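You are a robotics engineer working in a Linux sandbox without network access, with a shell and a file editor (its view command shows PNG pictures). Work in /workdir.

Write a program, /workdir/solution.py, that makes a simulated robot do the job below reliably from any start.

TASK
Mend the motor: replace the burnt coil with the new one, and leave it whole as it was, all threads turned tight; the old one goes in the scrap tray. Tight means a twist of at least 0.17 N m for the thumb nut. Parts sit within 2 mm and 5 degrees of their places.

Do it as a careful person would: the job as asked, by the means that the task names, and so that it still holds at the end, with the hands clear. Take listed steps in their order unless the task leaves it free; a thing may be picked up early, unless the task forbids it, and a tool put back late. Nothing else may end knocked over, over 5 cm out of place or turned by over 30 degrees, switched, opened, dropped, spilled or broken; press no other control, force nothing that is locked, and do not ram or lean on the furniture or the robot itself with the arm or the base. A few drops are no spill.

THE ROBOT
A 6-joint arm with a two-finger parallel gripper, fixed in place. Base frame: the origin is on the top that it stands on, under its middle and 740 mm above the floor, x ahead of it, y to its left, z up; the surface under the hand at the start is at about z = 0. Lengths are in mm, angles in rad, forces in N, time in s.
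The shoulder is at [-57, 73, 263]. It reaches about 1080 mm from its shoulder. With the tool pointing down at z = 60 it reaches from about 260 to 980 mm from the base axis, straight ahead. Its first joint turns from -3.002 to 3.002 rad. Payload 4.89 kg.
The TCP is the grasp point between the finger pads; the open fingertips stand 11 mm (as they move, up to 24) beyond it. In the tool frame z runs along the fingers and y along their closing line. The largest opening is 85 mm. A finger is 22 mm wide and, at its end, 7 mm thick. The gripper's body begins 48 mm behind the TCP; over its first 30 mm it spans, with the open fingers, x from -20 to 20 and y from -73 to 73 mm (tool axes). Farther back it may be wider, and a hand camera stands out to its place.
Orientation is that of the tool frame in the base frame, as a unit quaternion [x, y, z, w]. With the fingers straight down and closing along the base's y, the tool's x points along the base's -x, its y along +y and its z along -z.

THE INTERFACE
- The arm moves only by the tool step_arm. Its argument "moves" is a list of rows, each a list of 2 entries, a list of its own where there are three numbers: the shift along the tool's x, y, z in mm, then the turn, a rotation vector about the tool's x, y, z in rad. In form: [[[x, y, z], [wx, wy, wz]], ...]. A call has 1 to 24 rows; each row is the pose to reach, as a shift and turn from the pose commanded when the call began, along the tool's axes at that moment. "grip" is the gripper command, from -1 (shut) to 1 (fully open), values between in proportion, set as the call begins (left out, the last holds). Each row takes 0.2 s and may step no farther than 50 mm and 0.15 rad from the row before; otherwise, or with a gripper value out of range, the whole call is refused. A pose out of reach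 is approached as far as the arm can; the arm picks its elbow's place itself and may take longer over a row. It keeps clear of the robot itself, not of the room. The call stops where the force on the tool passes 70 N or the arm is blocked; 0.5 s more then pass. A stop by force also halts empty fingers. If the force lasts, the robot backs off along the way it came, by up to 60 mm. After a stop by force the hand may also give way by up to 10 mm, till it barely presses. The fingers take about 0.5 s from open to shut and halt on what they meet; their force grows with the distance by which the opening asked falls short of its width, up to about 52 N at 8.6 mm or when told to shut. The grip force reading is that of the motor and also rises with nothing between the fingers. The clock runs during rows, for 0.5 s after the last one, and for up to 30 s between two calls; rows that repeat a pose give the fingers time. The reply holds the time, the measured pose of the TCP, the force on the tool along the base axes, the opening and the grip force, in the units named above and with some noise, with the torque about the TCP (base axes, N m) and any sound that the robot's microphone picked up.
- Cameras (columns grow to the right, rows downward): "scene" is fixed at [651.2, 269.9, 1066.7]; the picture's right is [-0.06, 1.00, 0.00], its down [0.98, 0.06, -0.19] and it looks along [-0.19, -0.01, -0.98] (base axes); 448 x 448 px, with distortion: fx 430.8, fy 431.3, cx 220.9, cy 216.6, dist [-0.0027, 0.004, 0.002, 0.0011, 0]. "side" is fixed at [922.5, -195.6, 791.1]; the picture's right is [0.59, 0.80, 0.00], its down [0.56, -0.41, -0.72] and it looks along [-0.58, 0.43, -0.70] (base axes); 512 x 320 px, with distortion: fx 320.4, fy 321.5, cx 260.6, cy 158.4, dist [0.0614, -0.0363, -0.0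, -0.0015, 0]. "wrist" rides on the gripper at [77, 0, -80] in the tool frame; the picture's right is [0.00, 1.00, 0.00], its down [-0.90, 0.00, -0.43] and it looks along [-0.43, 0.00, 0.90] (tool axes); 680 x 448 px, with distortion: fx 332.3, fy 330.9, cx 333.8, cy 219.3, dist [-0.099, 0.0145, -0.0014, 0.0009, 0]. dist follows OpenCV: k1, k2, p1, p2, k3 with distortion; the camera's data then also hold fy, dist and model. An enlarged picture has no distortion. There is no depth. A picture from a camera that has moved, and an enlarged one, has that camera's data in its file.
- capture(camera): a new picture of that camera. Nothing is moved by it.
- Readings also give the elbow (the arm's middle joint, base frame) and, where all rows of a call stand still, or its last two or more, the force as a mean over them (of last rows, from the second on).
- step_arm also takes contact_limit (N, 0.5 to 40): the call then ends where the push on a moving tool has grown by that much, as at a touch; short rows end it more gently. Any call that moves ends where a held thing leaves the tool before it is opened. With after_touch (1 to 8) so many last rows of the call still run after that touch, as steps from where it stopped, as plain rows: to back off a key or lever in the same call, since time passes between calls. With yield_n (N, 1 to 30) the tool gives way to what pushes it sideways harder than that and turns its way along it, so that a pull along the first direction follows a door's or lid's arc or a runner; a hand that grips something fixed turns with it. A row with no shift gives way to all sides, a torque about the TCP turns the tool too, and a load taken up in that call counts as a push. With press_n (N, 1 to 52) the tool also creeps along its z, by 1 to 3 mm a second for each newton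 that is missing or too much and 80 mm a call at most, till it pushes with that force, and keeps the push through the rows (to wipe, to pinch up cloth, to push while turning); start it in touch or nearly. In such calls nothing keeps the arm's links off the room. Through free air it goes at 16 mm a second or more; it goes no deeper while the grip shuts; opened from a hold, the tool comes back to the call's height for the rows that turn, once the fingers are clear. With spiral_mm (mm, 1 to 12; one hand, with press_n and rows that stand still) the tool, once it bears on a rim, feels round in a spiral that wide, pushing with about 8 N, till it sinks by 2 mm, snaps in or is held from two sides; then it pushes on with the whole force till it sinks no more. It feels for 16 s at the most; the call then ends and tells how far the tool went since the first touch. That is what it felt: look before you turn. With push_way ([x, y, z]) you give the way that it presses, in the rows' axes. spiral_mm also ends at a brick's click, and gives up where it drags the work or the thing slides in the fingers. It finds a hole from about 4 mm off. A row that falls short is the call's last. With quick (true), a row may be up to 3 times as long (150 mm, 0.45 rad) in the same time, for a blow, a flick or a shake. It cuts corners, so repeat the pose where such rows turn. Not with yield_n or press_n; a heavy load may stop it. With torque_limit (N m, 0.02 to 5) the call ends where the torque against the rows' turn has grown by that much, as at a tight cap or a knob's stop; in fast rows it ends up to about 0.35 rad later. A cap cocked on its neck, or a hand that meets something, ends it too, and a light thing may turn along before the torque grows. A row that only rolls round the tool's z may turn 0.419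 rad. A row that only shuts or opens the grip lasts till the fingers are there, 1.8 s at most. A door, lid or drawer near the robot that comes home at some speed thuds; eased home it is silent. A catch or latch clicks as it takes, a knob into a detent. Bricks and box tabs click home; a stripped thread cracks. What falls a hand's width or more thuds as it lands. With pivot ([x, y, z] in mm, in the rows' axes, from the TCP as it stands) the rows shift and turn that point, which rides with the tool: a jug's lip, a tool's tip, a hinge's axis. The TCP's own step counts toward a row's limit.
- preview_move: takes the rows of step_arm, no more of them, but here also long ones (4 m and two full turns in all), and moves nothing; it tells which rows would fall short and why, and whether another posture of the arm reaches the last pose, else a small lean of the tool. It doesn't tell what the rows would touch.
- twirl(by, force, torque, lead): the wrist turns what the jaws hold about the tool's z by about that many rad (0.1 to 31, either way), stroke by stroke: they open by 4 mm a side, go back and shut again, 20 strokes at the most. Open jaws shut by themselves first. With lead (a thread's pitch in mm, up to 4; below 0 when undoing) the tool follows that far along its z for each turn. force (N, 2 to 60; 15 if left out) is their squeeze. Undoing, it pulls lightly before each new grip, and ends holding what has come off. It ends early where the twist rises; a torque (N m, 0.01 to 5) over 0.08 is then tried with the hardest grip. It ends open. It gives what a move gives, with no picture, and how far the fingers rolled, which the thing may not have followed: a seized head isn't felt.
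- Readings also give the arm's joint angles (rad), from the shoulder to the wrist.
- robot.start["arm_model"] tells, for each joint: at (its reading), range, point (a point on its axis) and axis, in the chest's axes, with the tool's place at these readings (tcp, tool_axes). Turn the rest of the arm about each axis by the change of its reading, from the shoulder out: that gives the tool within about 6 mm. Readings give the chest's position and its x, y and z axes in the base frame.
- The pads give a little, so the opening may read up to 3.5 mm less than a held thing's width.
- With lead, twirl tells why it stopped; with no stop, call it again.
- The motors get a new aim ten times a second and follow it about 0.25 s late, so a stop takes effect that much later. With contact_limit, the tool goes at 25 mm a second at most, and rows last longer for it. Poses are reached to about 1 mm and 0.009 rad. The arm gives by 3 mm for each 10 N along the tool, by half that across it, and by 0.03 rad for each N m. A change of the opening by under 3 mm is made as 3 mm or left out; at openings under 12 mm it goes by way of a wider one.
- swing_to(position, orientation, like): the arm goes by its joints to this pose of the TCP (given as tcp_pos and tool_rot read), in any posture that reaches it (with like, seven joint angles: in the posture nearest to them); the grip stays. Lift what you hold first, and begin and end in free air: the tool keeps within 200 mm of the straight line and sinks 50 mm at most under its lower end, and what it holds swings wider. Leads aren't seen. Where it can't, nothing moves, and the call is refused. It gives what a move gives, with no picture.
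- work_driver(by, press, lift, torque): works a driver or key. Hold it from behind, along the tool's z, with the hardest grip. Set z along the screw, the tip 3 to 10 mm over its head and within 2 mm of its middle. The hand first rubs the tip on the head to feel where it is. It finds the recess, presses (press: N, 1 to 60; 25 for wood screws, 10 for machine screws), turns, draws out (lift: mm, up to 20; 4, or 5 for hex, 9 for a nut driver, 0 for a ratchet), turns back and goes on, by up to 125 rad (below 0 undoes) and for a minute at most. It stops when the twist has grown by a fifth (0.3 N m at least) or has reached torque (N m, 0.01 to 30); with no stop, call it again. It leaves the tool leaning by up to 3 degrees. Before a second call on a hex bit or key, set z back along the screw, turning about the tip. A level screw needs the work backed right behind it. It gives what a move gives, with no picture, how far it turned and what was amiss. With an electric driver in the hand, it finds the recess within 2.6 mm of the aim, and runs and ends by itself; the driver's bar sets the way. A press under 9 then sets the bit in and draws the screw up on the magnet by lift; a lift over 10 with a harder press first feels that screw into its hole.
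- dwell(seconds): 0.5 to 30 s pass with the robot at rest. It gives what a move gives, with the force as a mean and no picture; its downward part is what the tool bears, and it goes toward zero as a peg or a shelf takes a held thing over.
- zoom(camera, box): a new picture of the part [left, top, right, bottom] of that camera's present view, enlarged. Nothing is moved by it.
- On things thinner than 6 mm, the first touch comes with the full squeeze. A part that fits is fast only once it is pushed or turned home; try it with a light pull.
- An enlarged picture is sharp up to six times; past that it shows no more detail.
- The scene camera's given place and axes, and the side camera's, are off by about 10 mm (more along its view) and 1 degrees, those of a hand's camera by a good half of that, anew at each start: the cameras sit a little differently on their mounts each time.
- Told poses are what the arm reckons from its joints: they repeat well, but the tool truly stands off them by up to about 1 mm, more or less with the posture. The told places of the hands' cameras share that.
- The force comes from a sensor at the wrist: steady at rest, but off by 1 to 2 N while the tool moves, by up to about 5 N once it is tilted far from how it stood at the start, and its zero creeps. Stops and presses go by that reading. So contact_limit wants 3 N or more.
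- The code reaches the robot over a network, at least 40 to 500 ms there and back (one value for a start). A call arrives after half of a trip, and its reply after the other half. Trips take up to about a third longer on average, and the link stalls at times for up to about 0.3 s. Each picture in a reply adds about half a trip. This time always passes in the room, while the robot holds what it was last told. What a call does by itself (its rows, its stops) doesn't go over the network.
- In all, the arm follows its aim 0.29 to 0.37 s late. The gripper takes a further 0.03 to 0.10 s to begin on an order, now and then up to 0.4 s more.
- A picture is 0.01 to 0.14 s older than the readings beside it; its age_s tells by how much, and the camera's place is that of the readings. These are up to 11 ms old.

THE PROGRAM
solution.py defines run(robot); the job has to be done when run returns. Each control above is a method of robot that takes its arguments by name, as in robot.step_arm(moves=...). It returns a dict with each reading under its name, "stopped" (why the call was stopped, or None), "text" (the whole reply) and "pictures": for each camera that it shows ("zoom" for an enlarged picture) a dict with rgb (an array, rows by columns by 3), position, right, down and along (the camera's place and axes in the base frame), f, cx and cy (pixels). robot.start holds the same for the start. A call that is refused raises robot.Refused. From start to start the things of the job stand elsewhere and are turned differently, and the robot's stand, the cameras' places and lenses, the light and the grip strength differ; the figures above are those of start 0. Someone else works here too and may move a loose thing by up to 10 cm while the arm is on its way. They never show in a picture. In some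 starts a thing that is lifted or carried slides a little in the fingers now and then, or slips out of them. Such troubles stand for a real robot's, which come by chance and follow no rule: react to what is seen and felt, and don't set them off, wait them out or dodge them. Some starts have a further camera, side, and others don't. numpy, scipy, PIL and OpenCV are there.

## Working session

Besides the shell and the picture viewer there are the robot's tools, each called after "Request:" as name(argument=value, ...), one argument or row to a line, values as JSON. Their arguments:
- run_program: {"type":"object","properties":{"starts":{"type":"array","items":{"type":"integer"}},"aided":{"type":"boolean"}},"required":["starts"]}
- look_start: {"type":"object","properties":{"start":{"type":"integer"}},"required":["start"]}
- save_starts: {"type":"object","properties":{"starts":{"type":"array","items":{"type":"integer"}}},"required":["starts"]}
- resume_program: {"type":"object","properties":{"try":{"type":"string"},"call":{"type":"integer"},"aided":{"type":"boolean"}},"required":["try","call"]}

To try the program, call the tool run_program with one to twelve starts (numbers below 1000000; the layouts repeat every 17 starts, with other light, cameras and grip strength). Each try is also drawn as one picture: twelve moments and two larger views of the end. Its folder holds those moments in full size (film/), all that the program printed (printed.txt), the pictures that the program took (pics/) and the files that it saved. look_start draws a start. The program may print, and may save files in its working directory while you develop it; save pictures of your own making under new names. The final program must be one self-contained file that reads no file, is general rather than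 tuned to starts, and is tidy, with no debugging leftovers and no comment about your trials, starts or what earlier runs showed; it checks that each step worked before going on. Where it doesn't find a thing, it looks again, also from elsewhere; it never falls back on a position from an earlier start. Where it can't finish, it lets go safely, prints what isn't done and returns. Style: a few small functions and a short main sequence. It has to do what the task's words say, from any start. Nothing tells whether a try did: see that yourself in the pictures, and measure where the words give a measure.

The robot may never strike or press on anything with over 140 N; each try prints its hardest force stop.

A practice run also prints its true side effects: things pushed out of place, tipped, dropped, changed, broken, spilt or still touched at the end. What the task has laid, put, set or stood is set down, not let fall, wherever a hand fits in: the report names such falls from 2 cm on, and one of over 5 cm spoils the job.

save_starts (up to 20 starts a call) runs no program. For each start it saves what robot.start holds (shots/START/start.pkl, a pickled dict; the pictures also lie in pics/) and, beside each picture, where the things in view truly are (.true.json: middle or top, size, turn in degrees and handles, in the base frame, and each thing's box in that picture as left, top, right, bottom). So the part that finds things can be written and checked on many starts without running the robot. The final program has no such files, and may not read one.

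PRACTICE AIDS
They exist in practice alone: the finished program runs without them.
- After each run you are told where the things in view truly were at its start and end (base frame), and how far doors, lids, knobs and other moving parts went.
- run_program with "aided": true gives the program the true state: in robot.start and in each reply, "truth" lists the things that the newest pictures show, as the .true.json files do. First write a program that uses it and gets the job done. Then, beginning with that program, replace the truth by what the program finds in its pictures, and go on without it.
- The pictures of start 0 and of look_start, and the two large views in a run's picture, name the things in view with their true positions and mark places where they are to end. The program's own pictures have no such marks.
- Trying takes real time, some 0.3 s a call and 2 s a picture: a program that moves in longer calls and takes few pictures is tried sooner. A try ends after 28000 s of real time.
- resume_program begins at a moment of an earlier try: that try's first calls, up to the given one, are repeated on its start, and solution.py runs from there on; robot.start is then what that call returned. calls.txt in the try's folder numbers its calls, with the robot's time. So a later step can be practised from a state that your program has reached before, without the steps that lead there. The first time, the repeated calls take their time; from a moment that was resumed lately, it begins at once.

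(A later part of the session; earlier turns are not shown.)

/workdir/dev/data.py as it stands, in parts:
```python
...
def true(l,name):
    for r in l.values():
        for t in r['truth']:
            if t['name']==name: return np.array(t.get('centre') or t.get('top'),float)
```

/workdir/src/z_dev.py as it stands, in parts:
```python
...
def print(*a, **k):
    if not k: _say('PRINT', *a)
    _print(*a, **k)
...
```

```bash
cd /workdir && for r in 044_start1006 045_start1005 046_start1007; do echo == $r; cat runs/$r/printed.txt; done; grep -v 'sight\|calib' runs/044_start1006/log.txt | cut -c1-200 | head -120
```

```text
== 044_start1006
before [304.0, 200.0, 93.0]:-107.0 [396.0, 200.0, 93.0]:-119.0
undoing twist 305.0 [-0.19, -0.1, 0.09, 0.0, -0.09, -0.02, 0.08, -0.05, -0.15, -0.1, 0.1, -0.08, 0.05, 0.06, 0.13, 0.12] -> [304.0, 200.0, 93.0]:-90.0 [396.0, 200.0, 93.0]:-119.0
undoing twist 397.0 [0.15, 0.14, 0.11, 0.11, -0.01, 0.03, 0.07, -0.08, -0.07, 0.0, -0.05, 0.04, 0.05, 0.02, 0.06, 0.03] -> [304.0, 200.0, 93.0]:-90.0 [396.0, 200.0, 93.0]:-90.0
The motor is mended.
== 045_start1005
before [354.0, 200.0, 93.0]:-151.0 [446.0, 200.0, 93.0]:-134.0
undoing twist 354.0 [-0.23, -0.1, 0.01, 0.13, 0.14, 0.04, -0.13, -0.13, -0.14, 0.17, -0.05, 0.01, -0.11, -0.08, -0.07, 0.05] -> [354.0, 200.0, 93.0]:-135.0 [446.0, 200.0, 93.0]:-134.0
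undoing twist 446.0 [0.08, -0.09, -0.13, -0.09, 0.06, -0.1, -0.15, -0.12, 0.03, -0.04, -0.03, 0.07, -0.01, 0.03, 0.0, 0.08] -> [354.0, 200.0, 93.0]:-135.0 [446.0, 200.0, 93.0]:-113.0
The motor is mended.
== 046_start1007
Trouble: the propeller slipped out of the fingers.
before [354.0, 250.0, 93.0]:-107.0 [446.0, 250.0, 93.0]:-116.0
undoing twist 354.0 [-0.13, -0.01, 0.12, 0.24] -> [354.0, 250.0, 93.0]:-106.0 [446.0, 250.0, 93.0]:-116.0
undoing twist 446.0 [0.18, 0.18, 0.16, 0.02, 0.06, 0.09, -0.05, 0.0, 0.03, 0.06, -0.06, 0.06, -0.03, 0.05, -0.06, -0.03] -> [354.0, 250.0, 93.0]:-106.0 [446.0, 250.0, 93.0]:-90.0
The motor is mended.
   0.0 #0 STEP locate_motor
1041.0 #1    step 14 {'grip': 1.0} [499.7, 118.6, 399.7] j6 -1.611 F [0.3, 0.4, 0.1] Tz -0.02 w 85.3  
1044.1 #3    step 6 {'grip': 1.0} [349.9, 204.0, 299.9] j6 -1.349 F [0.6, -0.8, 0.5] Tz 0.0 w 85.3  
1048.3 #5    step 13 {'grip': 1.0} [350.5, 204.4, 299.5] j6 0.288 F [-0.1, -0.6, 0.4] Tz -0.01 w 85.3  
1051.9 #6    step 13 {'grip': 1.0} [350.4, 204.4, 299.8] j6 1.792 F [0.4, -0.6, -0.3] Tz -0.01 w 85.3  
1051.9 #7 STEP remove propeller
1056.5 #8    step 14 {'grip': 1.0} [384.5, 49.6, 339.6] j6 -0.272 F [0.3, 0.2, 0.4] Tz -0.01 w 85.3  
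1059.5 #10    step 7 {'grip': -0.01} [351.4, 200.0, 188.9] j6 0.209 F [-0.1, -0.4, 0.2] Tz 0.0 w 42.4  
1062.9 #11    step 12 {'contact_limit': 5} [352.0, 199.5, 158.6] j6 0.206 F [-0.3, -0.3, 0.5] Tz 0.01 w 42.4  
1064.8 #12    step 1 {'grip': -1.0} [352.0, 199.6, 158.9] j6 0.206 F [-0.4, 0.5, 1.4] Tz 0.0 w 33.6  
1067.2 #13    step 7 {} [351.2, 199.4, 189.7] j6 0.206 F [-0.2, 0.1, -0.3] Tz -0.03 w 33.6  ['heard: pop']
1069.8 #15    step 6 {} [386.9, 14.9, 189.6] j6 -0.379 F [0.0, 0.0, -0.1] Tz -0.01 w 33.6  
1071.6 #16    step 4 {} [387.3, 15.1, 97.7] j6 -0.379 F [0.0, -0.3, 0.0] Tz 0.01 w 33.6  
1074.5 #17    step 10 {'contact_limit': 6} [387.4, 14.9, 52.8] j6 -0.379 F [0.1, -0.3, 0.3] Tz 0.01 w 33.6  
1077.2 #18    step 16 {'contact_limit': 4} [387.1, 15.1, 43.6] j6 -0.377 F [-0.4, -0.1, 0.3] Tz -0.01 w 33.6 stopped in row 9: the force on the tool passed its limit at 70 N (the  
1078.6 #19    step 1 {'grip': 0.21} [387.5, 15.1, 42.8] j6 -0.379 F [0.0, -0.2, 0.5] Tz 0.0 w 52.1  
1080.9 #20    step 6 {} [387.6, 15.0, 87.6] j6 -0.379 F [-0.2, -0.4, -0.5] Tz -0.01 w 52.1  
1080.9 #20  set [386.29  14.9    0.  ] [ 0. -0.]
1080.9 #20 STEP measure_motor
1083.1 #21    step 6 {} [387.6, 15.0, 269.8] j6 -0.379 F [-0.2, -0.6, 0.2] Tz -0.01 w 52.1  
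1085.0 #22    step 5 {'grip': 1.0} [351.8, 130.0, 270.0] j6 -0.017 F [0.1, -0.8, -0.1] Tz -0.01 w 84.8  
1087.7 #24    step 5 {'grip': 1.0} [351.3, 270.4, 269.4] j6 0.4 F [0.5, -0.9, 0.4] Tz -0.01 w 84.8  
1092.2 #26    step 14 {'grip': 1.0} [352.0, 200.2, 184.7] j6 -1.36 F [0.0, -0.4, 0.4] Tz 0.01 w 84.8  
1096.3 #28    step 13 {'grip': 1.0} [351.8, 199.5, 184.6] j6 0.279 F [-0.1, -0.3, 0.5] Tz 0.0 w 84.8  
1099.8 #29    step 13 {'grip': 1.0} [351.3, 200.0, 184.5] j6 1.785 F [0.1, -0.3, 0.5] Tz -0.01 w 84.8  
1099.8 #30 STEP _experiment
1103.5 #31    step 5 {} [351.0, 200.2, 184.2] j6 -0.003 F [0.1, -0.4, 0.6] Tz 0.0 w 84.8  
1105.0 #32    step 3 {} [351.7, 199.4, 230.1] j6 0.0 F [0.0, -0.9, -0.2] Tz -0.01 w 84.8  
1106.6 #33    step 3 {'grip': 1.0} [351.7, 199.4, 229.9] j6 0.209 F [-0.1, -0.6, 0.1] Tz 0.0 w 84.8  
1106.6 #34 PRINT before [304.0, 200.0, 93.0]:-107.0 [396.0, 200.0, 93.0]:-119.0
1108.8 #35    step 3 {'grip': -0.25} [305.3, 200.1, 185.2] j6 0.251 F [0.1, -0.4, 0.4] Tz 0.0 w 32.3  
1110.2 #36    step 2 {'grip': -0.25} [305.1, 200.1, 145.1] j6 0.25 F [-0.6, -0.7, 0.4] Tz 0.02 w 32.3  
1113.4 #37    step 11 {'contact_limit': 5} [305.6, 200.1, 115.3] j6 0.253 F [-0.1, -0.6, 0.5] Tz 0.0 w 32.3  
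1115.0 #38    step 3 {} [305.7, 200.1, 115.3] j6 0.253 F [0.4, -0.8, 0.6] Tz -0.01 w 32.3  
1116.4 #39    step 1 {'grip': -1.0} [305.6, 200.1, 115.5] j6 0.25 F [0.0, -0.8, 0.3] Tz 0.15 w 23.5  
1117.9 #40    step 3 {} [305.6, 200.2, 115.5] j6 0.223 F [-0.1, -0.4, 1.2] Tz 0.18 w 23.5  
1119.5 #41    step 3 {} [305.6, 200.2, 115.5] j6 0.202 F [0.1, -0.7, 0.4] Tz 0.09 w 23.1  
1121.1 #42    step 3 {} [305.6, 200.2, 115.5] j6 0.18 F [1.4, -0.2, 0.4] Tz -0.1 w 23.1  
1122.7 #43    step 3 {} [305.6, 200.3, 115.5] j6 0.157 F [-1.0, 0.4, 2.2] Tz -0.01 w 23.1  
1124.3 #44    step 3 {} [305.6, 200.3, 115.5] j6 0.129 F [-0.2, 0.3, 0.5] Tz 0.08 w 23.1  
1125.8 #45    step 3 {} [305.6, 200.3, 115.4] j6 0.106 F [0.4, -0.5, 0.6] Tz 0.01 w 23.1  
1127.4 #46    step 3 {} [305.6, 200.3, 115.4] j6 0.077 F [0.8, -0.5, 0.4] Tz -0.09 w 23.1  
1129.0 #47    step 3 {} [305.6, 200.3, 115.4] j6 0.058 F [0.0, 0.1, 0.6] Tz 0.04 w 23.1  
1130.6 #48    step 3 {} [305.6, 200.4, 115.4] j6 0.03 F [1.2, -0.2, 0.8] Tz 0.14 w 23.1  
1132.1 #49    step 3 {} [305.6, 200.4, 115.4] j6 0.003 F [1.4, 0.1, 0.4] Tz 0.09 w 23.1  
1133.7 #50    step 3 {} [305.6, 200.4, 115.3] j6 -0.024 F [0.7, -1.0, 0.5] Tz -0.11 w 23.1  
1135.3 #51    step 3 {} [305.6, 200.4, 115.3] j6 -0.042 F [0.2, -0.6, 0.0] Tz 0.07 w 23.1  
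1136.9 #52    step 3 {} [305.6, 200.4, 115.3] j6 -0.07 F [-1.3, -0.3, 3.0] Tz -0.06 w 23.1  
1138.4 #53    step 3 {} [305.6, 200.4, 115.3] j6 -0.094 F [0.4, -1.0, 0.2] Tz -0.07 w 23.1  
1140.0 #54    step 3 {} [305.6, 200.4, 115.3] j6 -0.122 F [0.3, -1.2, 1.3] Tz -0.14 w 23.1  
1141.7 #55    step 3 {} [305.6, 200.5, 115.2] j6 -0.148 F [-0.4, -1.2, 1.0] Tz -0.13 w 23.1  
1143.0 #56    step 1 {'grip': -0.2} [305.5, 200.5, 115.2] j6 -0.148 F [-0.2, -0.8, 0.6] Tz 0.0 w 34.0  
1144.6 #57    step 3 {} [305.3, 200.4, 185.2] j6 -0.145 F [-0.2, -0.5, -0.1] Tz 0.0 w 34.0  
1145.8 #58    step 1 {} [305.4, 200.4, 185.0] j6 0.0 F [0.2, -0.9, -0.4] Tz -0.01 w 34.0  
1147.3 #59    step 3 {} [304.9, 200.2, 230.2] j6 -0.002 F [-0.1, -0.3, -0.2] Tz -0.02 w 34.0  
1148.9 #60    step 3 {'grip': 1.0} [351.9, 200.2, 229.8] j6 0.215 F [-0.1, -0.3, 0.3] Tz -0.01 w 85.3  
1148.9 #61 PRINT undoing twist 305.0 [-0.19, -0.1, 0.09, 0.0, -0.09, -0.02, 0.08, -0.05, -0.15, -0.1, 0.1, -0.08, 0.05, 0.06, 0.13, 0.12] -> [304.0, 200.0, 93.0]:-90.0 [396.0, 200.0, 93.0]:-119.0
1151.2 #62    step 3 {'grip': -0.25} [396.7, 199.2, 185.1] j6 0.187 F [0.1, -0.4, 0.6] Tz -0.01 w 31.5  
1152.5 #63    step 2 {'grip': -0.25} [397.5, 199.6, 145.3] j6 0.187 F [-0.1, -0.3, 0.7] Tz 0.0 w 31.5  
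1155.8 #64    step 12 {'contact_limit': 5} [397.2, 200.1, 115.3] j6 0.195 F [-0.2, -0.2, 0.9] Tz 0.0 w 31.5  
1157.4 #65    step 3 {} [397.2, 200.1, 115.4] j6 0.195 F [0.1, -0.4, 0.9] Tz 0.0 w 31.5  
1158.7 #66    step 1 {'grip': -1.0} [397.2, 200.2, 115.5] j6 0.199 F [0.2, 0.8, 1.0] Tz -0.07 w 23.9  
1160.3 #67    step 3 {} [397.1, 200.2, 115.5] j6 0.173 F [0.5, -0.5, 0.6] Tz -0.15 w 23.9  
1161.8 #68    step 3 {} [397.1, 200.2, 115.5] j6 0.148 F [0.0, -0.7, 0.5] Tz -0.14 w 23.5  
1163.3 #69    step 3 {} [397.0, 200.2, 115.5] j6 0.12 F [0.4, -1.1, 0.6] Tz -0.11 w 23.1  
1164.9 #70    step 3 {} [397.0, 200.2, 115.5] j6 0.094 F [-0.2, -0.7, 1.1] Tz -0.11 w 23.1  
1166.5 #71    step 3 {} [397.0, 200.1, 115.5] j6 0.068 F [-1.9, 1.3, 0.9] Tz 0.01 w 23.1  
1168.1 #72    step 3 {} [397.0, 200.2, 115.5] j6 0.044 F [-0.5, -0.8, 1.1] Tz -0.03 w 23.1  
1169.7 #73    step 3 {} [397.0, 200.1, 115.4] j6 0.016 F [-2.4, 1.1, 2.0] Tz -0.07 w 23.1  
1171.3 #74    step 3 {} [397.0, 200.1, 115.4] j6 -0.01 F [-0.2, 0.9, 0.5] Tz 0.08 w 23.1  
1172.8 #75    step 3 {} [397.0, 200.2, 115.4] j6 -0.035 F [-0.1, 0.5, 0.7] Tz 0.07 w 23.1  
1174.5 #76    step 3 {} [397.0, 200.2, 115.4] j6 -0.058 F [-2.2, 1.4, 0.8] Tz 0.0 w 23.1  
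1176.0 #77    step 3 {} [396.9, 200.2, 115.4] j6 -0.082 F [-0.1, 0.0, 0.2] Tz 0.05 w 23.1  
1177.7 #78    step 3 {} [396.9, 200.2, 115.4] j6 -0.105 F [-2.3, 0.4, 0.8] Tz -0.04 w 23.1  
1179.3 #79    step 3 {} [397.0, 200.2, 115.4] j6 -0.134 F [-2.6, 1.2, 0.9] Tz -0.05 w 23.1  
1180.8 #80    step 3 {} [397.0, 200.2, 115.4] j6 -0.152 F [-2.8, 1.2, 1.1] Tz -0.02 w 23.1  
1182.5 #81    step 3 {} [397.0, 200.3, 115.4] j6 -0.178 F [-3.3, 1.6, 1.2] Tz -0.06 w 23.1  
1184.1 #82    step 3 {} [397.0, 200.3, 115.4] j6 -0.202 F [-3.2, 1.7, 1.1] Tz -0.03 w 23.1  
1185.5 #83    step 1 {'grip': -0.2} [397.9, 199.8, 115.3] j6 -0.204 F [-0.4, -0.5, 0.5] Tz 0.0 w 34.0  
1187.1 #84    step 3 {} [396.9, 199.7, 184.8] j6 -0.204 F [0.2, -0.3, -0.1] Tz -0.01 w 34.0  
1188.3 #85    step 1 {} [397.0, 199.8, 184.8] j6 0.0 F [-0.1, -0.3, -0.1] Tz -0.01 w 34.0  
1189.8 #86    step 3 {} [396.8, 200.1, 230.1] j6 -0.002 F [0.0, -0.7, -0.5] Tz -0.02 w 34.0  
1191.5 #87    step 3 {'grip': 1.0} [351.3, 199.7, 229.9] j6 0.211 F [0.8, -0.4, 0.1] Tz -0.01 w 84.8  
1191.5 #88 PRINT undoing twist 397.0 [0.15, 0.14, 0.11, 0.11, -0.01, 0.03, 0.07, -0.08, -0.07, 0.0, -0.05, 0.04, 0.05, 0.02, 0.06, 0.03] -> [304.0, 200.0, 93.0]:-90.0 [396.0, 200.0, 93.0]:-90.0
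1191.5 #88 PRINT The motor is mended.
1191.5 #89 END propeller [384.0, 29.0, 18.0] tilt 0 yaw 0.0 z [0.0, 36.0]
1191.5 #89 END nut [304.0, 200.0, 93.0] tilt 0 yaw -90.0 z [85.0, 101.0] | [396.0, 200.0, 93.0] tilt 0 yaw -90.0 z [85.0, 101.0]
1191.5 #89 END cover [350.0, 200.0, 81.0] tilt 0 yaw 0.0 z [63.0, 98.0]
1191.5 #89 END new coil [350.0, 200.0, 58.0] tilt 0 yaw -177.0 z [38.0, 78.0]
1191.5 #89 END rotor [350.0, 200.0, 86.0] tilt 0 yaw 0.0 z [37.0, 135.0] | [540.0, 310.0, 8.0] tilt 0 yaw 0.0 z [0.0, 16.0]
```

```bash
cd /workdir && awk '/STEP tighten_nuts/,0' runs/042_start71/log.txt | grep -v 'sight\|calib' | cut -c1-190 | head -190
```

```text
 641.7 #320 STEP tighten_nuts
 643.1 #321    step 3 {} [394.8, 200.3, 185.4] j6 0.007 F [-0.1, -0.6, -0.9] Tz -0.01 w 34.0  
 644.8 #322    step 4 {'grip': -0.25} [303.2, 200.2, 184.9] j6 0.255 F [0.7, -0.3, 0.0] Tz -0.01 w 31.2  
 646.0 #323    step 2 {'grip': -0.25} [302.5, 199.9, 145.6] j6 0.255 F [0.3, -0.1, 0.2] Tz -0.01 w 31.2  
 649.2 #324    step 12 {'contact_limit': 5} [303.1, 200.2, 115.3] j6 0.255 F [0.4, -0.5, 0.2] Tz 0.01 w 31.2  
 677.1 #325   twirl {'by': 16, 'lead': 0.8, 'force': 25, 'torque': 0.07} [303.5, 200.0, 114.8] 3.91 the twist at the wrist rose to the torque asked for 
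 678.4 #326    step 1 {'grip': -1.0} [303.5, 200.0, 114.9] j6 0.38 F [0.0, -0.9, 0.9] Tz -0.02 w 24.8  
 679.8 #327    step 3 {'torque_limit': 0.7} [303.5, 200.0, 115.0] j6 -0.421 F [-0.5, -0.8, 1.4] Tz -0.01 w 24.8  
 681.0 #328    step 1 {'grip': -0.2} [303.5, 200.0, 115.0] j6 -0.421 F [-0.1, -0.5, 0.0] Tz -0.02 w 34.4  
 682.5 #329    step 3 {} [303.4, 199.9, 185.2] j6 -0.412 F [-0.2, -0.8, -0.1] Tz -0.02 w 34.4  
 684.7 #330    step 7 {'grip': -0.25} [395.3, 199.8, 184.6] j6 0.185 F [0.0, -0.7, -0.3] Tz -0.01 w 31.6  
 685.9 #331    step 2 {'grip': -0.25} [395.1, 199.7, 145.4] j6 0.185 F [-0.2, -0.7, 0.3] Tz -0.01 w 31.6  
 689.1 #332    step 12 {'contact_limit': 5} [394.9, 199.5, 115.4] j6 0.185 F [-0.1, -0.3, 0.6] Tz -0.01 w 31.6  
 716.6 #333   twirl {'by': 16, 'lead': 0.8, 'force': 25, 'torque': 0.07} [395.2, 200.1, 114.5] 3.752 the twist at the wrist rose to the torque asked for 
 717.9 #334    step 1 {'grip': -1.0} [395.2, 200.1, 114.7] j6 -0.066 F [0.4, -0.3, 0.1] Tz -0.06 w 24.4  
 719.1 #335    step 2 {'torque_limit': 0.7} [395.3, 200.0, 114.7] j6 -0.576 F [-0.8, -0.5, 1.2] Tz -0.01 w 24.4  
 720.3 #336    step 1 {'grip': -0.2} [395.2, 200.0, 114.6] j6 -0.574 F [0.3, -0.8, 0.2] Tz -0.02 w 34.0  
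 721.7 #337    step 3 {} [394.9, 199.9, 185.4] j6 -0.574 F [0.5, -0.6, -0.5] Tz -0.03 w 34.0  
 724.0 #338    step 7 {'grip': -0.25} [303.5, 200.2, 184.8] j6 0.251 F [0.6, -0.5, 0.0] Tz -0.01 w 31.2  
 725.2 #339    step 2 {'grip': -0.25} [303.2, 199.9, 145.0] j6 0.25 F [0.8, -0.9, 0.1] Tz 0.01 w 31.2  
 728.3 #340    step 11 {'contact_limit': 5} [303.1, 199.9, 115.1] j6 0.25 F [-0.3, -0.4, 0.1] Tz 0.0 w 31.2  
 729.5 #341    step 1 {'grip': -1.0} [303.0, 200.1, 115.3] j6 0.257 F [-0.1, -0.5, 0.7] Tz -0.03 w 24.8  
 730.7 #342    step 2 {} [303.0, 200.1, 115.3] j6 0.281 F [0.1, -0.5, 0.4] Tz 0.0 w 24.8  
 732.0 #343    step 2 {} [303.0, 200.1, 115.3] j6 0.318 F [-0.1, -0.5, 0.0] Tz 0.03 w 24.8  
 733.2 #344    step 2 {} [303.0, 200.1, 115.3] j6 0.337 F [0.3, -0.3, 0.6] Tz 0.02 w 24.8  
 734.4 #345    step 2 {} [303.0, 200.1, 115.3] j6 0.363 F [0.1, -0.4, 0.2] Tz 0.01 w 24.8  
 735.6 #346    step 2 {} [303.0, 200.1, 115.3] j6 0.393 F [0.5, -0.6, 0.2] Tz 0.02 w 24.8  
 736.8 #347    step 2 {} [303.0, 200.1, 115.3] j6 0.421 F [0.6, -0.3, 0.2] Tz 0.01 w 24.8  
 738.1 #348    step 2 {} [303.0, 200.2, 115.3] j6 0.447 F [0.0, -0.7, 0.4] Tz -0.01 w 24.8  
 739.3 #349    step 2 {} [303.0, 200.2, 115.3] j6 0.483 F [0.6, -0.4, 0.0] Tz 0.01 w 24.8  
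 740.6 #350    step 2 {} [303.0, 200.2, 115.3] j6 0.51 F [0.3, -0.7, 0.0] Tz -0.02 w 24.8  
 741.8 #351    step 2 {} [303.0, 200.2, 115.3] j6 0.541 F [-0.1, -0.2, 1.7] Tz 0.0 w 24.8  
 743.0 #352    step 2 {} [303.0, 200.2, 115.3] j6 0.572 F [0.9, -0.5, 0.4] Tz -0.02 w 24.8  
 744.2 #353    step 2 {} [303.0, 200.2, 115.3] j6 0.609 F [1.7, 0.8, 0.5] Tz 0.07 w 24.8  
 745.4 #354    step 2 {} [303.0, 200.2, 115.2] j6 0.63 F [1.8, 0.7, 0.1] Tz 0.1 w 24.8  
 746.6 #355    step 2 {} [303.1, 200.2, 115.2] j6 0.656 F [1.5, 0.7, 0.6] Tz 0.08 w 24.8  
 747.9 #356    step 2 {} [303.1, 200.2, 115.2] j6 0.682 F [1.3, 0.5, 0.7] Tz 0.11 w 24.8  
 749.1 #357    step 2 {} [303.1, 200.3, 115.2] j6 0.709 F [-1.3, -1.4, 2.9] Tz -0.07 w 24.8  
 750.3 #358    step 2 {} [303.1, 200.3, 115.2] j6 0.744 F [0.2, -0.4, 1.7] Tz 0.06 w 24.8  
 751.5 #359    step 2 {} [303.1, 200.3, 115.1] j6 0.771 F [1.3, 0.5, 0.3] Tz 0.09 w 24.8  
 752.8 #360    step 2 {} [303.1, 200.3, 115.1] j6 0.796 F [-0.8, -1.0, 3.3] Tz -0.07 w 24.8  
 754.0 #361    step 2 {} [303.1, 200.3, 115.1] j6 0.836 F [1.8, -0.4, 0.1] Tz 0.21 w 24.8  
 755.2 #362    step 1 {'grip': -0.2} [303.1, 200.3, 115.0] j6 0.838 F [0.4, -0.7, 0.3] Tz -0.03 w 33.6  
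 755.2 #362  tighten 303.0 0.18 0.21 j6 0.838
 756.6 #363    step 3 {} [302.3, 200.0, 185.3] j6 0.836 F [0.6, -0.4, -0.3] Tz -0.03 w 33.6  
 758.7 #364    step 6 {'grip': -0.25} [395.6, 198.4, 184.7] j6 0.19 F [-0.1, -0.3, -0.2] Tz -0.01 w 33.6  
 759.9 #365    step 2 {'grip': -0.25} [395.1, 199.6, 144.9] j6 0.194 F [0.1, -0.6, 0.3] Tz 0.0 w 33.6  
 762.9 #366    step 11 {'contact_limit': 5} [394.7, 199.5, 115.8] j6 0.194 F [0.0, -0.5, 0.1] Tz 0.0 w 33.6  
 764.1 #367    step 1 {'grip': -1.0} [394.8, 200.0, 116.0] j6 0.194 F [-0.8, 1.8, 2.1] Tz -0.03 w 24.4  
 765.3 #368    step 2 {} [394.8, 200.0, 115.9] j6 0.218 F [-1.5, 3.6, 3.0] Tz 0.0 w 24.0  
 766.6 #369    step 2 {} [395.0, 199.9, 115.9] j6 0.25 F [-0.7, 3.0, 3.0] Tz -0.05 w 24.0  
 767.8 #370    step 2 {} [395.2, 199.9, 115.9] j6 0.283 F [-1.2, 3.1, 3.5] Tz 0.03 w 23.2  
 769.2 #371    step 2 {} [395.4, 200.2, 116.0] j6 0.314 F [0.1, -0.1, 2.8] Tz 0.02 w 23.2  
 770.5 #372    step 2 {} [395.4, 200.2, 115.9] j6 0.342 F [-0.8, 3.6, 0.6] Tz 0.03 w 23.2  
 771.7 #373    step 2 {} [395.4, 200.2, 115.9] j6 0.367 F [-1.5, 3.7, 0.8] Tz 0.05 w 23.2  
 772.9 #374    step 2 {} [395.4, 200.2, 115.9] j6 0.389 F [-0.7, -1.8, 1.6] Tz -0.08 w 23.2  
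 774.1 #375    step 2 {} [395.4, 200.2, 115.9] j6 0.431 F [-0.6, 2.7, 0.1] Tz 0.02 w 23.2  
 775.4 #376    step 2 {} [395.4, 200.2, 115.9] j6 0.459 F [-0.9, -1.3, 0.7] Tz -0.04 w 23.2  
 776.6 #377    step 2 {} [395.4, 200.1, 115.9] j6 0.492 F [-1.7, 2.9, 1.4] Tz 0.0 w 23.2  
 777.9 #378    step 2 {} [395.4, 200.2, 115.9] j6 0.522 F [-0.4, -0.2, 2.2] Tz -0.04 w 23.2  
 779.1 #379    step 2 {} [395.4, 200.2, 115.9] j6 0.559 F [0.4, 0.0, 0.0] Tz 0.1 w 23.2  
 780.4 #380    step 2 {} [395.4, 200.2, 115.9] j6 0.585 F [1.0, -0.1, 0.6] Tz 0.09 w 23.2  
 781.6 #381    step 2 {} [395.4, 200.2, 115.8] j6 0.609 F [-1.6, 3.1, 0.1] Tz 0.15 w 23.2  
 782.9 #382    step 2 {} [395.4, 200.2, 115.8] j6 0.634 F [0.7, -0.1, 0.1] Tz 0.07 w 23.2  
 784.1 #383    step 2 {} [395.4, 200.2, 115.8] j6 0.658 F [-0.2, -0.9, 0.4] Tz 0.11 w 23.2  
 785.3 #384    step 2 {} [395.5, 200.2, 115.8] j6 0.681 F [0.3, -0.3, 0.0] Tz 0.13 w 23.2  
 786.5 #385    step 2 {} [395.5, 200.2, 115.8] j6 0.707 F [0.7, -0.3, 0.1] Tz 0.19 w 23.2  
 787.8 #386    step 1 {'grip': -0.2} [395.5, 200.2, 115.8] j6 0.717 F [0.2, -0.7, 0.0] Tz 0.0 w 34.0  
 787.8 #386  tighten 395.0 0.18 0.19 j6 0.717
 789.2 #387    step 3 {} [395.2, 200.0, 184.8] j6 0.717 F [0.1, -0.3, -0.2] Tz -0.03 w 34.0  
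 791.3 #388    step 6 {'grip': -0.25} [302.8, 199.7, 184.3] j6 0.258 F [0.5, -0.4, -0.2] Tz -0.03 w 30.8  
 792.5 #389    step 2 {'grip': -0.25} [302.8, 199.7, 144.8] j6 0.26 F [0.1, -0.5, 0.6] Tz -0.01 w 30.8  
 795.5 #390    step 11 {'contact_limit': 5} [303.2, 199.8, 114.8] j6 0.26 F [-0.1, -0.3, 0.3] Tz -0.02 w 30.8  
 796.8 #391    step 1 {'grip': -1.0} [303.3, 200.1, 115.0] j6 0.262 F [0.3, 1.8, 0.8] Tz -0.07 w 24.0  
 798.0 #392    step 2 {} [303.1, 200.2, 115.0] j6 0.307 F [-0.3, -0.7, 1.1] Tz -0.06 w 24.0  
 799.2 #393    step 2 {} [303.1, 200.2, 115.0] j6 0.356 F [0.2, -0.4, 1.4] Tz -0.23 w 23.6  
 800.4 #394    step 2 {} [303.1, 200.2, 115.0] j6 0.396 F [0.2, -0.2, 0.3] Tz 0.25 w 23.2  
 801.7 #395    step 2 {} [303.1, 200.2, 115.0] j6 0.419 F [0.9, -0.3, 0.0] Tz 0.31 w 23.2  
 802.9 #396    step 1 {'grip': -0.2} [303.0, 200.3, 115.0] j6 0.436 F [-0.2, -0.2, 0.1] Tz 0.01 w 34.0  
 802.9 #396  tighten 303.0 0.32 0.33 j6 0.436
 804.4 #397    step 3 {} [302.6, 200.2, 185.3] j6 0.436 F [0.1, -0.4, -0.4] Tz -0.03 w 34.0  
 806.0 #398    step 4 {'grip': -0.25} [395.0, 199.7, 185.1] j6 0.195 F [0.1, -0.3, -0.2] Tz 0.0 w 31.2  
 807.2 #399    step 2 {'grip': -0.25} [394.7, 199.4, 145.0] j6 0.195 F [0.6, -0.4, 0.4] Tz 0.0 w 31.2  
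 810.2 #400    step 11 {'contact_limit': 5} [394.9, 199.6, 115.0] j6 0.195 F [0.1, -0.4, 0.2] Tz -0.02 w 31.2  
 811.7 #401    step 1 {'grip': -1.0} [394.9, 200.0, 115.1] j6 0.188 F [0.7, -0.4, 0.2] Tz 0.04 w 24.8  
 812.9 #402    step 2 {} [394.9, 200.1, 115.1] j6 0.234 F [-1.0, 4.4, 0.8] Tz 0.22 w 24.8  
 814.1 #403    step 2 {} [394.9, 200.0, 115.1] j6 0.257 F [-1.0, 3.4, 1.3] Tz 0.12 w 24.8  
 815.3 #404    step 2 {} [394.9, 200.1, 115.1] j6 0.288 F [-0.6, 2.6, 0.4] Tz 0.25 w 24.8  
 816.5 #405    step 2 {} [394.9, 200.1, 115.0] j6 0.309 F [-1.8, 1.9, 0.8] Tz 0.09 w 24.8  
 817.8 #406    step 2 {} [394.9, 200.1, 115.0] j6 0.346 F [0.0, 3.7, 0.2] Tz 0.31 w 24.8  
 819.4 #407    step 1 {'grip': -0.2} [394.9, 200.1, 115.0] j6 0.347 F [-0.1, -0.4, 0.0] Tz -0.02 w 34.4  
 819.4 #407  tighten 395.0 0.32 0.33 j6 0.347
 820.8 #408    step 3 {} [394.5, 200.1, 185.1] j6 0.361 F [0.5, -0.6, 0.3] Tz -0.02 w 34.4  
 822.5 #409    step 4 {'grip': -0.25} [302.9, 200.3, 184.8] j6 0.258 F [-0.2, -0.5, -0.1] Tz -0.02 w 31.6  
 823.7 #410    step 2 {'grip': -0.25} [302.9, 200.0, 145.4] j6 0.257 F [0.0, 0.0, 0.3] Tz -0.02 w 31.6  
 826.9 #411    step 12 {'contact_limit': 5} [303.3, 200.1, 115.5] j6 0.257 F [0.3, -0.3, -0.1] Tz -0.01 w 31.6  
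 828.3 #412    step 1 {'grip': -1.0} [303.3, 200.1, 115.6] j6 0.26 F [0.1, 0.0, 0.8] Tz -0.07 w 24.4  
 829.5 #413    step 2 {} [303.3, 200.1, 115.6] j6 0.309 F [-0.2, 0.0, 1.6] Tz -0.1 w 24.0  
 830.8 #414    step 2 {} [303.3, 200.1, 115.6] j6 0.361 F [0.6, -0.9, 0.9] Tz -0.11 w 23.6  
 832.0 #415    step 2 {} [303.2, 200.1, 115.6] j6 0.4 F [0.1, -1.1, 0.4] Tz 0.12 w 23.2  
 833.3 #416    step 2 {} [303.2, 200.1, 115.6] j6 0.447 F [0.0, -1.0, 0.9] Tz 0.21 w 23.2  
 834.5 #417    step 2 {} [303.2, 200.1, 115.6] j6 0.483 F [1.0, -0.8, 0.1] Tz 0.36 w 23.2  
 835.8 #418    step 2 {} [303.2, 200.1, 115.6] j6 0.51 F [0.7, -0.6, 0.9] Tz 0.31 w 23.2  
 837.0 #419    step 2 {} [303.2, 200.1, 115.6] j6 0.534 F [0.9, -0.4, 1.0] Tz 0.37 w 23.2  
 838.2 #420    step 2 {} [303.2, 200.1, 115.6] j6 0.559 F [-0.8, -1.0, 2.6] Tz 0.3 w 23.2  
 839.5 #421    step 2 {} [303.2, 200.1, 115.6] j6 0.586 F [-1.1, -1.6, 2.3] Tz 0.32 w 23.2  
 840.7 #422    step 2 {} [303.2, 200.1, 115.5] j6 0.609 F [0.5, -1.2, 0.4] Tz 0.42 w 23.2  
 841.9 #423    step 2 {} [303.2, 200.2, 115.5] j6 0.635 F [0.8, -0.2, -0.2] Tz 0.41 w 23.2  
 843.1 #424    step 2 {} [303.2, 200.2, 115.5] j6 0.654 F [0.7, -0.8, -0.1] Tz 0.47 w 23.2  
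 844.4 #425    step 1 {'grip': -0.2} [303.2, 200.2, 115.5] j6 0.674 F [-0.2, -0.1, 0.1] Tz -0.01 w 34.0  
 844.4 #425  tighten 303.0 0.45 0.48 j6 0.674
 845.8 #426    step 3 {} [302.7, 199.9, 185.2] j6 0.682 F [0.2, 0.0, -0.3] Tz -0.01 w 34.0  
 847.6 #427    step 5 {'grip': -0.25} [395.7, 199.1, 184.7] j6 0.192 F [0.0, -0.4, 0.2] Tz -0.03 w 31.2  
 848.9 #428    step 2 {'grip': -0.25} [395.4, 199.0, 145.5] j6 0.194 F [-0.2, -0.6, 0.0] Tz -0.01 w 31.2  
 852.1 #429    step 12 {'contact_limit': 5} [395.5, 199.1, 115.3] j6 0.194 F [0.1, -0.2, 0.3] Tz -0.03 w 31.2  
 853.4 #430    step 1 {'grip': -1.0} [395.5, 200.0, 115.7] j6 0.19 F [1.0, 3.0, -0.3] Tz 0.12 w 24.0  
 854.6 #431    step 2 {} [395.6, 200.0, 115.7] j6 0.232 F [4.4, 1.8, 0.3] Tz 0.32 w 24.0  
 855.9 #432    step 2 {} [395.5, 200.0, 115.6] j6 0.26 F [4.0, 1.1, 0.2] Tz 0.37 w 24.0  
 857.1 #433    step 2 {} [395.6, 200.0, 115.6] j6 0.279 F [4.1, 1.5, 0.3] Tz 0.39 w 24.0  
 858.3 #434    step 2 {} [395.5, 200.0, 115.6] j6 0.307 F [0.9, -0.1, 0.3] Tz 0.27 w 24.0  
 859.5 #435    step 2 {} [395.5, 200.0, 115.6] j6 0.33 F [1.2, -0.6, 0.1] Tz 0.44 w 24.0  
 860.8 #436    step 1 {'grip': -0.2} [395.5, 200.0, 115.5] j6 0.34 F [0.1, -0.5, 0.4] Tz -0.02 w 33.6  
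 860.8 #436  tighten 395.0 0.45 0.47 j6 0.34
 862.2 #437    step 3 {} [395.2, 200.0, 185.0] j6 0.356 F [0.0, -0.2, -0.4] Tz -0.03 w 33.6  
 863.8 #438    step 4 {'grip': -0.25} [303.2, 199.9, 184.9] j6 0.26 F [0.5, -0.4, -0.4] Tz -0.02 w 33.6  
 865.0 #439    step 2 {'grip': -0.25} [303.0, 199.9, 145.1] j6 0.26 F [-0.1, -0.1, 0.5] Tz 0.0 w 33.6  
 868.1 #440    step 11 {'contact_limit': 5} [303.1, 200.1, 115.4] j6 0.26 F [-0.1, -0.4, 0.5] Tz 0.0 w 33.6  
 869.3 #441    step 1 {'grip': -1.0} [303.1, 200.1, 115.5] j6 0.26 F [1.4, 0.0, 0.6] Tz 0.24 w 24.8  
 870.5 #442    step 2 {} [303.1, 200.1, 115.5] j6 0.3 F [-0.5, -0.6, 2.8] Tz 0.06 w 24.8  
 871.7 #443    step 2 {} [303.0, 200.1, 115.4] j6 0.354 F [0.3, -0.4, 0.4] Tz 0.18 w 24.8  
 873.1 #444    step 2 {} [302.9, 200.1, 115.4] j6 0.396 F [0.0, -0.4, 0.6] Tz 0.07 w 24.4  
 874.4 #445    step 2 {} [302.9, 200.1, 115.4] j6 0.454 F [0.9, -0.3, 0.3] Tz 0.02 w 24.4  
 875.6 #446    step 2 {} [302.9, 200.2, 115.4] j6 0.504 F [0.3, 0.3, 0.5] Tz -0.04 w 24.0  
 876.8 #447    step 2 {} [302.8, 200.2, 115.4] j6 0.55 F [-0.5, 0.0, 1.5] Tz -0.14 w 23.6  
 878.0 #448    step 2 {} [302.8, 200.2, 115.4] j6 0.597 F [-0.7, -0.3, 0.2] Tz 0.11 w 23.2  
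 879.2 #449    step 2 {} [302.7, 200.3, 115.4] j6 0.637 F [0.8, -0.1, 0.3] Tz 0.4 w 23.2  
 880.5 #450    step 2 {} [302.7, 200.3, 115.4] j6 0.658 F [0.3, -0.6, 0.4] Tz 0.47 w 23.2  
 881.7 #451    step 1 {'grip': -0.2} [302.7, 200.3, 115.3] j6 0.677 F [-0.1, -0.3, 0.1] Tz 0.0 w 34.0  
 881.7 #451  tighten 303.0 0.45 0.47 j6 0.677
 883.1 #452    step 3 {} [302.6, 200.3, 184.9] j6 0.677 F [0.2, -0.3, -0.1] Tz -0.01 w 34.0  
 885.1 #453    step 5 {'grip': -0.25} [395.2, 199.6, 184.9] j6 0.197 F [-0.1, -0.2, 0.1] Tz 0.0 w 31.2  
 886.3 #454    step 2 {'grip': -0.25} [394.7, 199.6, 145.1] j6 0.199 F [0.4, -0.4, 0.1] Tz -0.01 w 31.2  
 889.3 #455    step 11 {'contact_limit': 5} [395.1, 199.8, 116.0] j6 0.199 F [0.0, -0.2, 0.3] Tz -0.03 w 31.2  
 890.5 #456    step 1 {'grip': -1.0} [395.2, 200.0, 116.2] j6 0.194 F [-1.1, 3.4, 0.3] Tz -0.07 w 23.2  
 891.8 #457    step 2 {} [395.4, 200.0, 116.2] j6 0.229 F [-1.3, 2.5, 2.6] Tz 0.29 w 23.2  
 893.0 #458    step 2 {} [395.4, 200.0, 116.2] j6 0.255 F [0.9, -0.4, 0.0] Tz 0.49 w 23.2  
 894.2 #459    step 1 {'grip': -0.2} [395.4, 200.0, 116.1] j6 0.265 F [0.0, -0.3, 0.4] Tz 0.02 w 34.0  
 894.2 #459  tighten 395.0 0.45 0.52 j6 0.265
 894.2 #459 STEP fit_propeller
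 896.3 #460    step 6 {} [395.0, 200.0, 284.8] j6 0.272 F [0.2, -0.9, -0.4] Tz 0.0 w 34.0  
 898.1 #461    step 5 {'grip': 1.0} [384.3, 50.5, 339.9] j6 -0.255 F [0.5, 0.2, -0.1] Tz -0.01 w 85.2  
 899.9 #463    step 3 {'grip': 1.0} [389.5, 105.3, 285.3] j6 -0.091 F [-0.2, -1.3, -0.1] Tz 0.0 w 85.2  
 902.3 #465    step 6 {'grip': 1.0} [389.3, -54.8, 285.5] j6 -0.583 F [-0.3, -0.2, 0.1] Tz -0.02 w 85.2  
 902.3 #466  examine propeller [390.11  14.81   0.  ] tilt 0.0 yaw -30.3 mid [390.11  14.81  18.  ] TRUE [389.0, 29.0, 18.0] tilt 0 yaw 0.0 z [0.0, 36.0]
 902.3 #467  grasp propeller [390.11  14.81  42.5 ] [0. 0.]
 905.5 #468    step 5 {'grip': -0.01} [389.2, 14.7, 184.8] j6 -0.377 F [0.0, -0.6, 0.4] Tz -0.01 w 42.4  
 907.1 #469    step 4 {'grip': -0.01} [390.5, 14.4, 87.4] j6 -0.377 F [-0.3, -0.4, 0.4] Tz 0.01 w 42.4  
 911.5 #471    step 16 {'contact_limit': 5} [389.7, 14.7, 42.4] j6 -0.377 F [0.1, -0.1, 0.2] Tz -0.01 w 42.4  
 912.8 #472    step 1 {'grip': -1.0} [389.8, 14.7, 42.6] j6 -0.372 F [0.0, -0.4, 0.0] Tz 0.0 w 33.6  
 914.4 #473    step 4 {} [389.6, 14.7, 54.6] j6 -0.372 F [0.2, -0.3, -0.9] Tz 0.0 w 33.6  
 916.3 #474    step 5 {} [389.3, 15.3, 189.6] j6 -0.372 F [0.3, -0.2, -0.7] Tz -0.02 w 33.6  
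 918.3 #475    step 6 {} [349.1, 200.3, 189.2] j6 0.211 F [0.1, -0.8, -0.3] Tz -0.02 w 33.6  
 919.5 #476    step 2 {} [350.2, 200.7, 187.0] j6 0.211 F [-0.4, -0.6, 0.0] Tz -0.03 w 33.6  
 923.5 #477    step 16 {'contact_limit': 6} [349.9, 200.5, 159.6] j6 0.211 F [0.1, -0.6, 0.6] Tz 0.0 w 33.6 stopped in row 16: the force on the tool changed by as much as was ask 
 924.8 #478    step 1 {'grip': 0.21} [349.8, 200.5, 159.6] j6 0.211 F [0.3, -0.5, 0.1] Tz 0.0 w 52.0  
 926.0 #479    step 2 {} [349.6, 200.3, 187.7] j6 0.204 F [0.0, -0.3, -0.2] Tz -0.03 w 52.0  
 927.4 #480    step 1 {'grip': -1.0} [349.7, 200.3, 187.7] j6 0.204 F [0.1, -0.3, 0.1] Tz -0.04 w 0.0  
 930.3 #481    step 12 {'contact_limit': 4} [348.8, 199.9, 176.5] j6 0.204 F [0.0, -0.1, 1.2] Tz -0.01 w 0.0 stopped in row 11: the force on the tool changed by as much as was ask 
 932.7 #482    step 8 {'press_n': 25} [349.5, 199.9, 175.2] j6 0.202 F [-3.6, -0.9, 22.7] Tz 0.0 w 0.0  ['heard: snap']
 933.9 #483    step 2 {} [349.3, 199.7, 188.9] j6 0.209 F [-0.2, -0.7, -0.6] Tz -0.01 w 0.0  
 935.2 #484    step 1 {'grip': -0.58} [349.4, 199.7, 188.9] j6 0.209 F [-0.2, -0.6, -0.8] Tz -0.02 w 18.0  
 936.8 #485    step 4 {} [348.9, 200.8, 283.8] j6 0.211 F [0.6, -0.1, -0.3] Tz -0.03 w 18.0  
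 938.5 #486    step 4 {'grip': 1.0} [347.9, 290.7, 340.5] j6 0.463 F [0.3, -1.0, -0.1] Tz -0.02 w 84.8  
 940.7 #488    step 5 {'grip': 1.0} [363.4, 135.6, 341.8] j6 0.009 F [0.1, 0.0, -0.4] Tz -0.02 w 84.8  
 940.7 #489  examine propeller [349.63 199.6  116.  ] tilt 0.0 yaw -29.7 mid [349.63 199.6  134.  ] TRUE [349.0, 214.0, 134.0] tilt 0 yaw 1.0 z [116.0, 152.0]
 940.7 #489 STEP scrap_old_coil
 944.2 #490    step 11 {'grip': 1.0} [699.9, 338.1, 284.6] j6 0.304 F [0.3, 0.0, 0.3] Tz -0.02 w 84.8  
 946.8 #492    step 6 {'grip': 1.0} [700.4, 177.7, 285.2] j6 0.07 F [0.3, 0.1, 0.1] Tz -0.02 w 84.8  
 946.8 #493  examine scrap tray [700.55 247.98  -0.  ] tilt 0.0 yaw -13.6 mid [700.55 247.98  12.5 ] TRUE [701.0, 248.0, 13.0] tilt 0 yaw -13.0 z [0.0, 25.0]
 949.4 #494    step 6 {'grip': 1.0} [699.8, 340.1, 286.8] j6 0.305 F [0.4, -0.8, -0.3] Tz 0.0 w 84.8  
 951.9 #496    step 6 {'grip': 1.0} [700.8, 179.8, 286.8] j6 0.072 F [0.3, -0.6, 0.1] Tz -0.04 w 84.8  
 951.9 #497  examine burnt coil [700.52 249.63   4.  ] tilt 0.1 yaw 6.5 mid [700.48 249.63  23.5 ] TRUE [701.0, 250.0, 24.0] tilt 0 yaw 1.0 z [4.0, 44.0]
 951.9 #497 PRINT The motor is mended.
 951.9 #498 END propeller [349.0, 214.0, 134.0] tilt 0 yaw 1.0 z [116.0, 152.0]
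 951.9 #498 END nut [304.0, 200.0, 93.0] tilt 0 yaw -44.0 z [85.0, 101.0] | [396.0, 200.0, 93.0] tilt 0 yaw -115.0 z [85.0, 101.0]
 951.9 #498 END cover [350.0, 200.0, 81.0] tilt 0 yaw 0.0 z [63.0, 98.0]
 951.9 #498 END new coil [350.0, 200.0, 58.0] tilt 0 yaw -177.0 z [38.0, 78.0]
 951.9 #498 END rotor [540.0, 310.0, 8.0] tilt 0 yaw 0.0 z [0.0, 16.0]
```

```bash
cd /workdir && python3 - <<'E'
import json,glob
for f in sorted(glob.glob('shots/*/pics/000_scene.true.json'))[:6]:
    d=json.load(open(f)); d=d if isinstance(d,list) else d.get('things',d)
    print(f,[(t['centre'],t.get('yaw')) for t in d if 'nut' in t['name']])
E
for d in runs/042_start*; do grep 'END nut' $d/log.txt | cut -c1-200; done; grep -h CURVE -A1 runs/035*/log.txt | cut -c1-330 | head -40
```

```text
shots/0/pics/000_scene.true.json [([254.0, 200.0, 93.0], 0.0), ([346.0, 200.0, 93.0], 0.0)]
shots/1/pics/000_scene.true.json [([354.0, 200.0, 93.0], 0.0), ([446.0, 200.0, 93.0], 0.0)]
shots/10/pics/000_scene.true.json [([454.0, 150.0, 93.0], 0.0), ([546.0, 150.0, 93.0], 0.0)]
shots/11/pics/000_scene.true.json [([452.0, 251.0, 93.0], 0.0), ([544.0, 251.0, 93.0], 0.0)]
shots/12/pics/000_scene.true.json [([404.0, 250.0, 93.0], 0.0), ([496.0, 250.0, 93.0], 0.0)]
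shots/13/pics/000_scene.true.json [([304.0, 250.0, 93.0], 0.0), ([396.0, 250.0, 93.0], 0.0)]
 946.9 #479 END nut [254.0, 200.0, 93.0] tilt 0 yaw -119.0 z [85.0, 101.0] | [346.0, 200.0, 93.0] tilt 0 yaw -121.0 z [85.0, 101.0]
 970.0 #516 END nut [354.0, 200.0, 93.0] tilt 0 yaw -40.0 z [85.0, 101.0] | [446.0, 200.0, 93.0] tilt 0 yaw -123.0 z [85.0, 101.0]
1066.7 #504 END nut [354.0, 200.0, 93.0] tilt 0 yaw -154.0 z [85.0, 101.0] | [446.0, 200.0, 93.0] tilt 0 yaw -87.0 z [85.0, 101.0]
 951.9 #498 END nut [304.0, 200.0, 93.0] tilt 0 yaw -44.0 z [85.0, 101.0] | [396.0, 200.0, 93.0] tilt 0 yaw -115.0 z [85.0, 101.0]
 877.1 #506 END nut [354.0, 250.0, 93.0] tilt 0 yaw -67.0 z [85.0, 101.0] | [446.0, 250.0, 93.0] tilt 0 yaw -116.0 z [85.0, 101.0]
1107.7 #546 END nut [354.0, 250.0, 93.0] tilt 0 yaw -74.0 z [85.0, 101.0] | [446.0, 250.0, 93.0] tilt 0 yaw -166.0 z [85.0, 101.0]
 943.2 #504 END nut [403.0, 150.0, 93.0] tilt 0 yaw -120.0 z [85.0, 101.0] | [495.0, 150.0, 93.0] tilt 0 yaw -121.0 z [85.0, 101.0]
 989.7 #554 END nut [404.0, 100.0, 93.0] tilt 0 yaw -105.0 z [85.0, 101.0] | [496.0, 100.0, 93.0] tilt 0 yaw -124.0 z [85.0, 101.0]
 901.9 #493 END nut [304.0, 150.0, 93.0] tilt 0 yaw -29.0 z [85.0, 101.0] | [396.0, 150.0, 93.0] tilt 0 yaw -75.0 z [85.0, 101.0]
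 904.9 #471 CURVE start
 [400.0, 200.0, 81.0]:0.0/0 [354.0, 200.0, 93.0]:-106.0/0 [446.0, 200.0, 93.0]:-118.0/0
--
 977.8 #522 CURVE 446.0 -1.0 -43 -29 -40 -14 -33 -19 -25 -17 -28 -8 -21 -23 -20 -15 -15 -13 -4 -11 -13 2 -5 -7 1 4 -5 -3 -13 -13 3 -12 -2 -5 -5 3 -3 -5 -3 -5 4 -3 
       [400.0, 200.0, 81.0]:0.0/0 [354.0, 200.0, 93.0]:-106.0/0 [446.0, 200.0, 93.0]:-56.0/0
--
1110.5 #614 CURVE 354.0 -1.0 11 9 -24 -37 -51 -13 -28 -25 -46 -22 -28 -7 -13 -1 -1 -31 -25 -30 -2 4 -22 -20 -12 3 3 0 -14 -9 8 -13 0 2 8 -9 6 -4 -2 0 -12 0 
       [400.0, 200.0, 81.0]:0.0/0 [354.0, 200.0, 93.0]:-56.0/0 [446.0, 200.0, 93.0]:-119.0/0
--
 966.5 #459 CURVE start
 [498.0, 150.0, 81.0]:0.0/0 [452.0, 150.0, 93.0]:-120.0/0 [544.0, 150.0, 93.0]:-118.0/0
--
1050.3 #510 CURVE 452.0 -1.0 -14' -31' -34' -7' -7' -3' -28' -23' -17' -8' -19' -24' -16' -18 -13 -15 -12 -13 -10 -10 -6 -7 -12 0 3 5 -6 -4 0 -4 3 1 -4 0 -7 -8 -6 -4 -2 -3 
       [498.0, 150.0, 81.0]:0.0/0 [452.0, 150.0, 93.0]:-57.0/0 [544.0, 150.0, 93.0]:-118.0/0
--
1196.7 #602 CURVE 544.0 -1.0 -16' -37' -10 -32 -32 -30 -18 -27 -21 -22 -16 -19 -18 -9 -11 -11 -10 -12 -3 -6 -8 -8 -5 -8 -6 -5 -6 -3 1 -2 -6 -1 0 -5 -2 -5 -3 4 2 2 
       [498.0, 150.0, 81.0]:0.0/0 [452.0, 150.0, 93.0]:-116.0/0 [544.0, 150.0, 93.0]:-56.0/0
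--
1019.7 #472 CURVE start
 [498.0, 251.0, 81.0]:0.0/0 [452.0, 251.0, 93.0]:-119.0/0 [544.0, 251.0, 93.0]:-151.0/0
--
1104.1 #523 CURVE 543.0 -1.0 9' 20 13 -3 -19 -20 -39 -46 -27 -47 -38 -28 -38 -22 -36 -22 -20 -21 -25 -23 -25 -21 -14 -21 -3 1 -10 -13 -5 -11 -13 0 -13 -12 -5 -11 -8 -12 -10 -10 
       [498.0, 251.0, 81.0]:0.0/0 [452.0, 251.0, 93.0]:-119.0/0 [544.0, 251.0, 93.0]:-101.0/0
--
1244.1 #609 CURVE 451.0 -1.0 -43' -37' -23' -32 -22 -33 -30 -15 -23 -24 -18 -16 -18 -17 -13 -3 -10 1 10 -4 -12 9 -6 -6 -7 10 -8 -5 -5 -9 2 1 -2 -6 -4 -3 -4 -6 -7 -7 
       [498.0, 251.0, 81.0]:0.0/0 [452.0, 251.0, 93.0]:-56.0/0 [544.0, 251.0, 93.0]:-146.0/0
--
 868.0 #463 CURVE start
 [449.0, 250.0, 81.0]:0.0/0 [403.0, 250.0, 93.0]:-167.0/0 [495.0, 250.0, 93.0]:-118.0/0
--
 938.8 #514 CURVE 403.0 -1.0 -7' -39' -35' -9' -26' -39' -15' -35' -31' -14' -20' -7' -26' -22' -21' -6' -16' -9' -13' -13' -14 -11 -3 -5 -9 -4 -6 0 -5 -3 -3 -5 -5 -5 -6 -1 -2 1 -4 -4 
       [449.0, 250.0, 81.0]:0.0/0 [403.0, 250.0, 93.0]:-102.0/0 [495.0, 250.0, 93.0]:-118.0/0
--
1059.6 #605 CURVE 495.0 -1.0 -15 -28 -36 -28 -29 -28 -25 -11 -23 -5 1 -14 -10 -1 -1 -6 6 -10 8 -11 -6 6 8 7 -7 -6 -7 -5 -3 -6 5 6 -5 5 -4 2 -2 -5 -6 2 
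       [449.0, 250.0, 81.0]:0.0/0 [403.0, 250.0, 93.0]:-161.0/0 [495.0, 250.0, 93.0]:-56.0/0
--
1000.3 #507 CURVE start
 [350.0, 250.0, 81.0]:1.0/0 [304.0, 250.0, 93.0]:-107.0/0 [396.0, 250.0, 93.0]:-160.0/0
--
1075.8 #558 CURVE 304.0 -1.0 24 25 -4 -13 -13 -30 -37 -48 -8 -22 -40 -16 -35 -7 -19 -29 -29 -2 -26 -23 3 -22 -20 -15 7 -13 -8 -11 -6 12 -4 1 -2 6 6 7 -8 8 3 -8 
```

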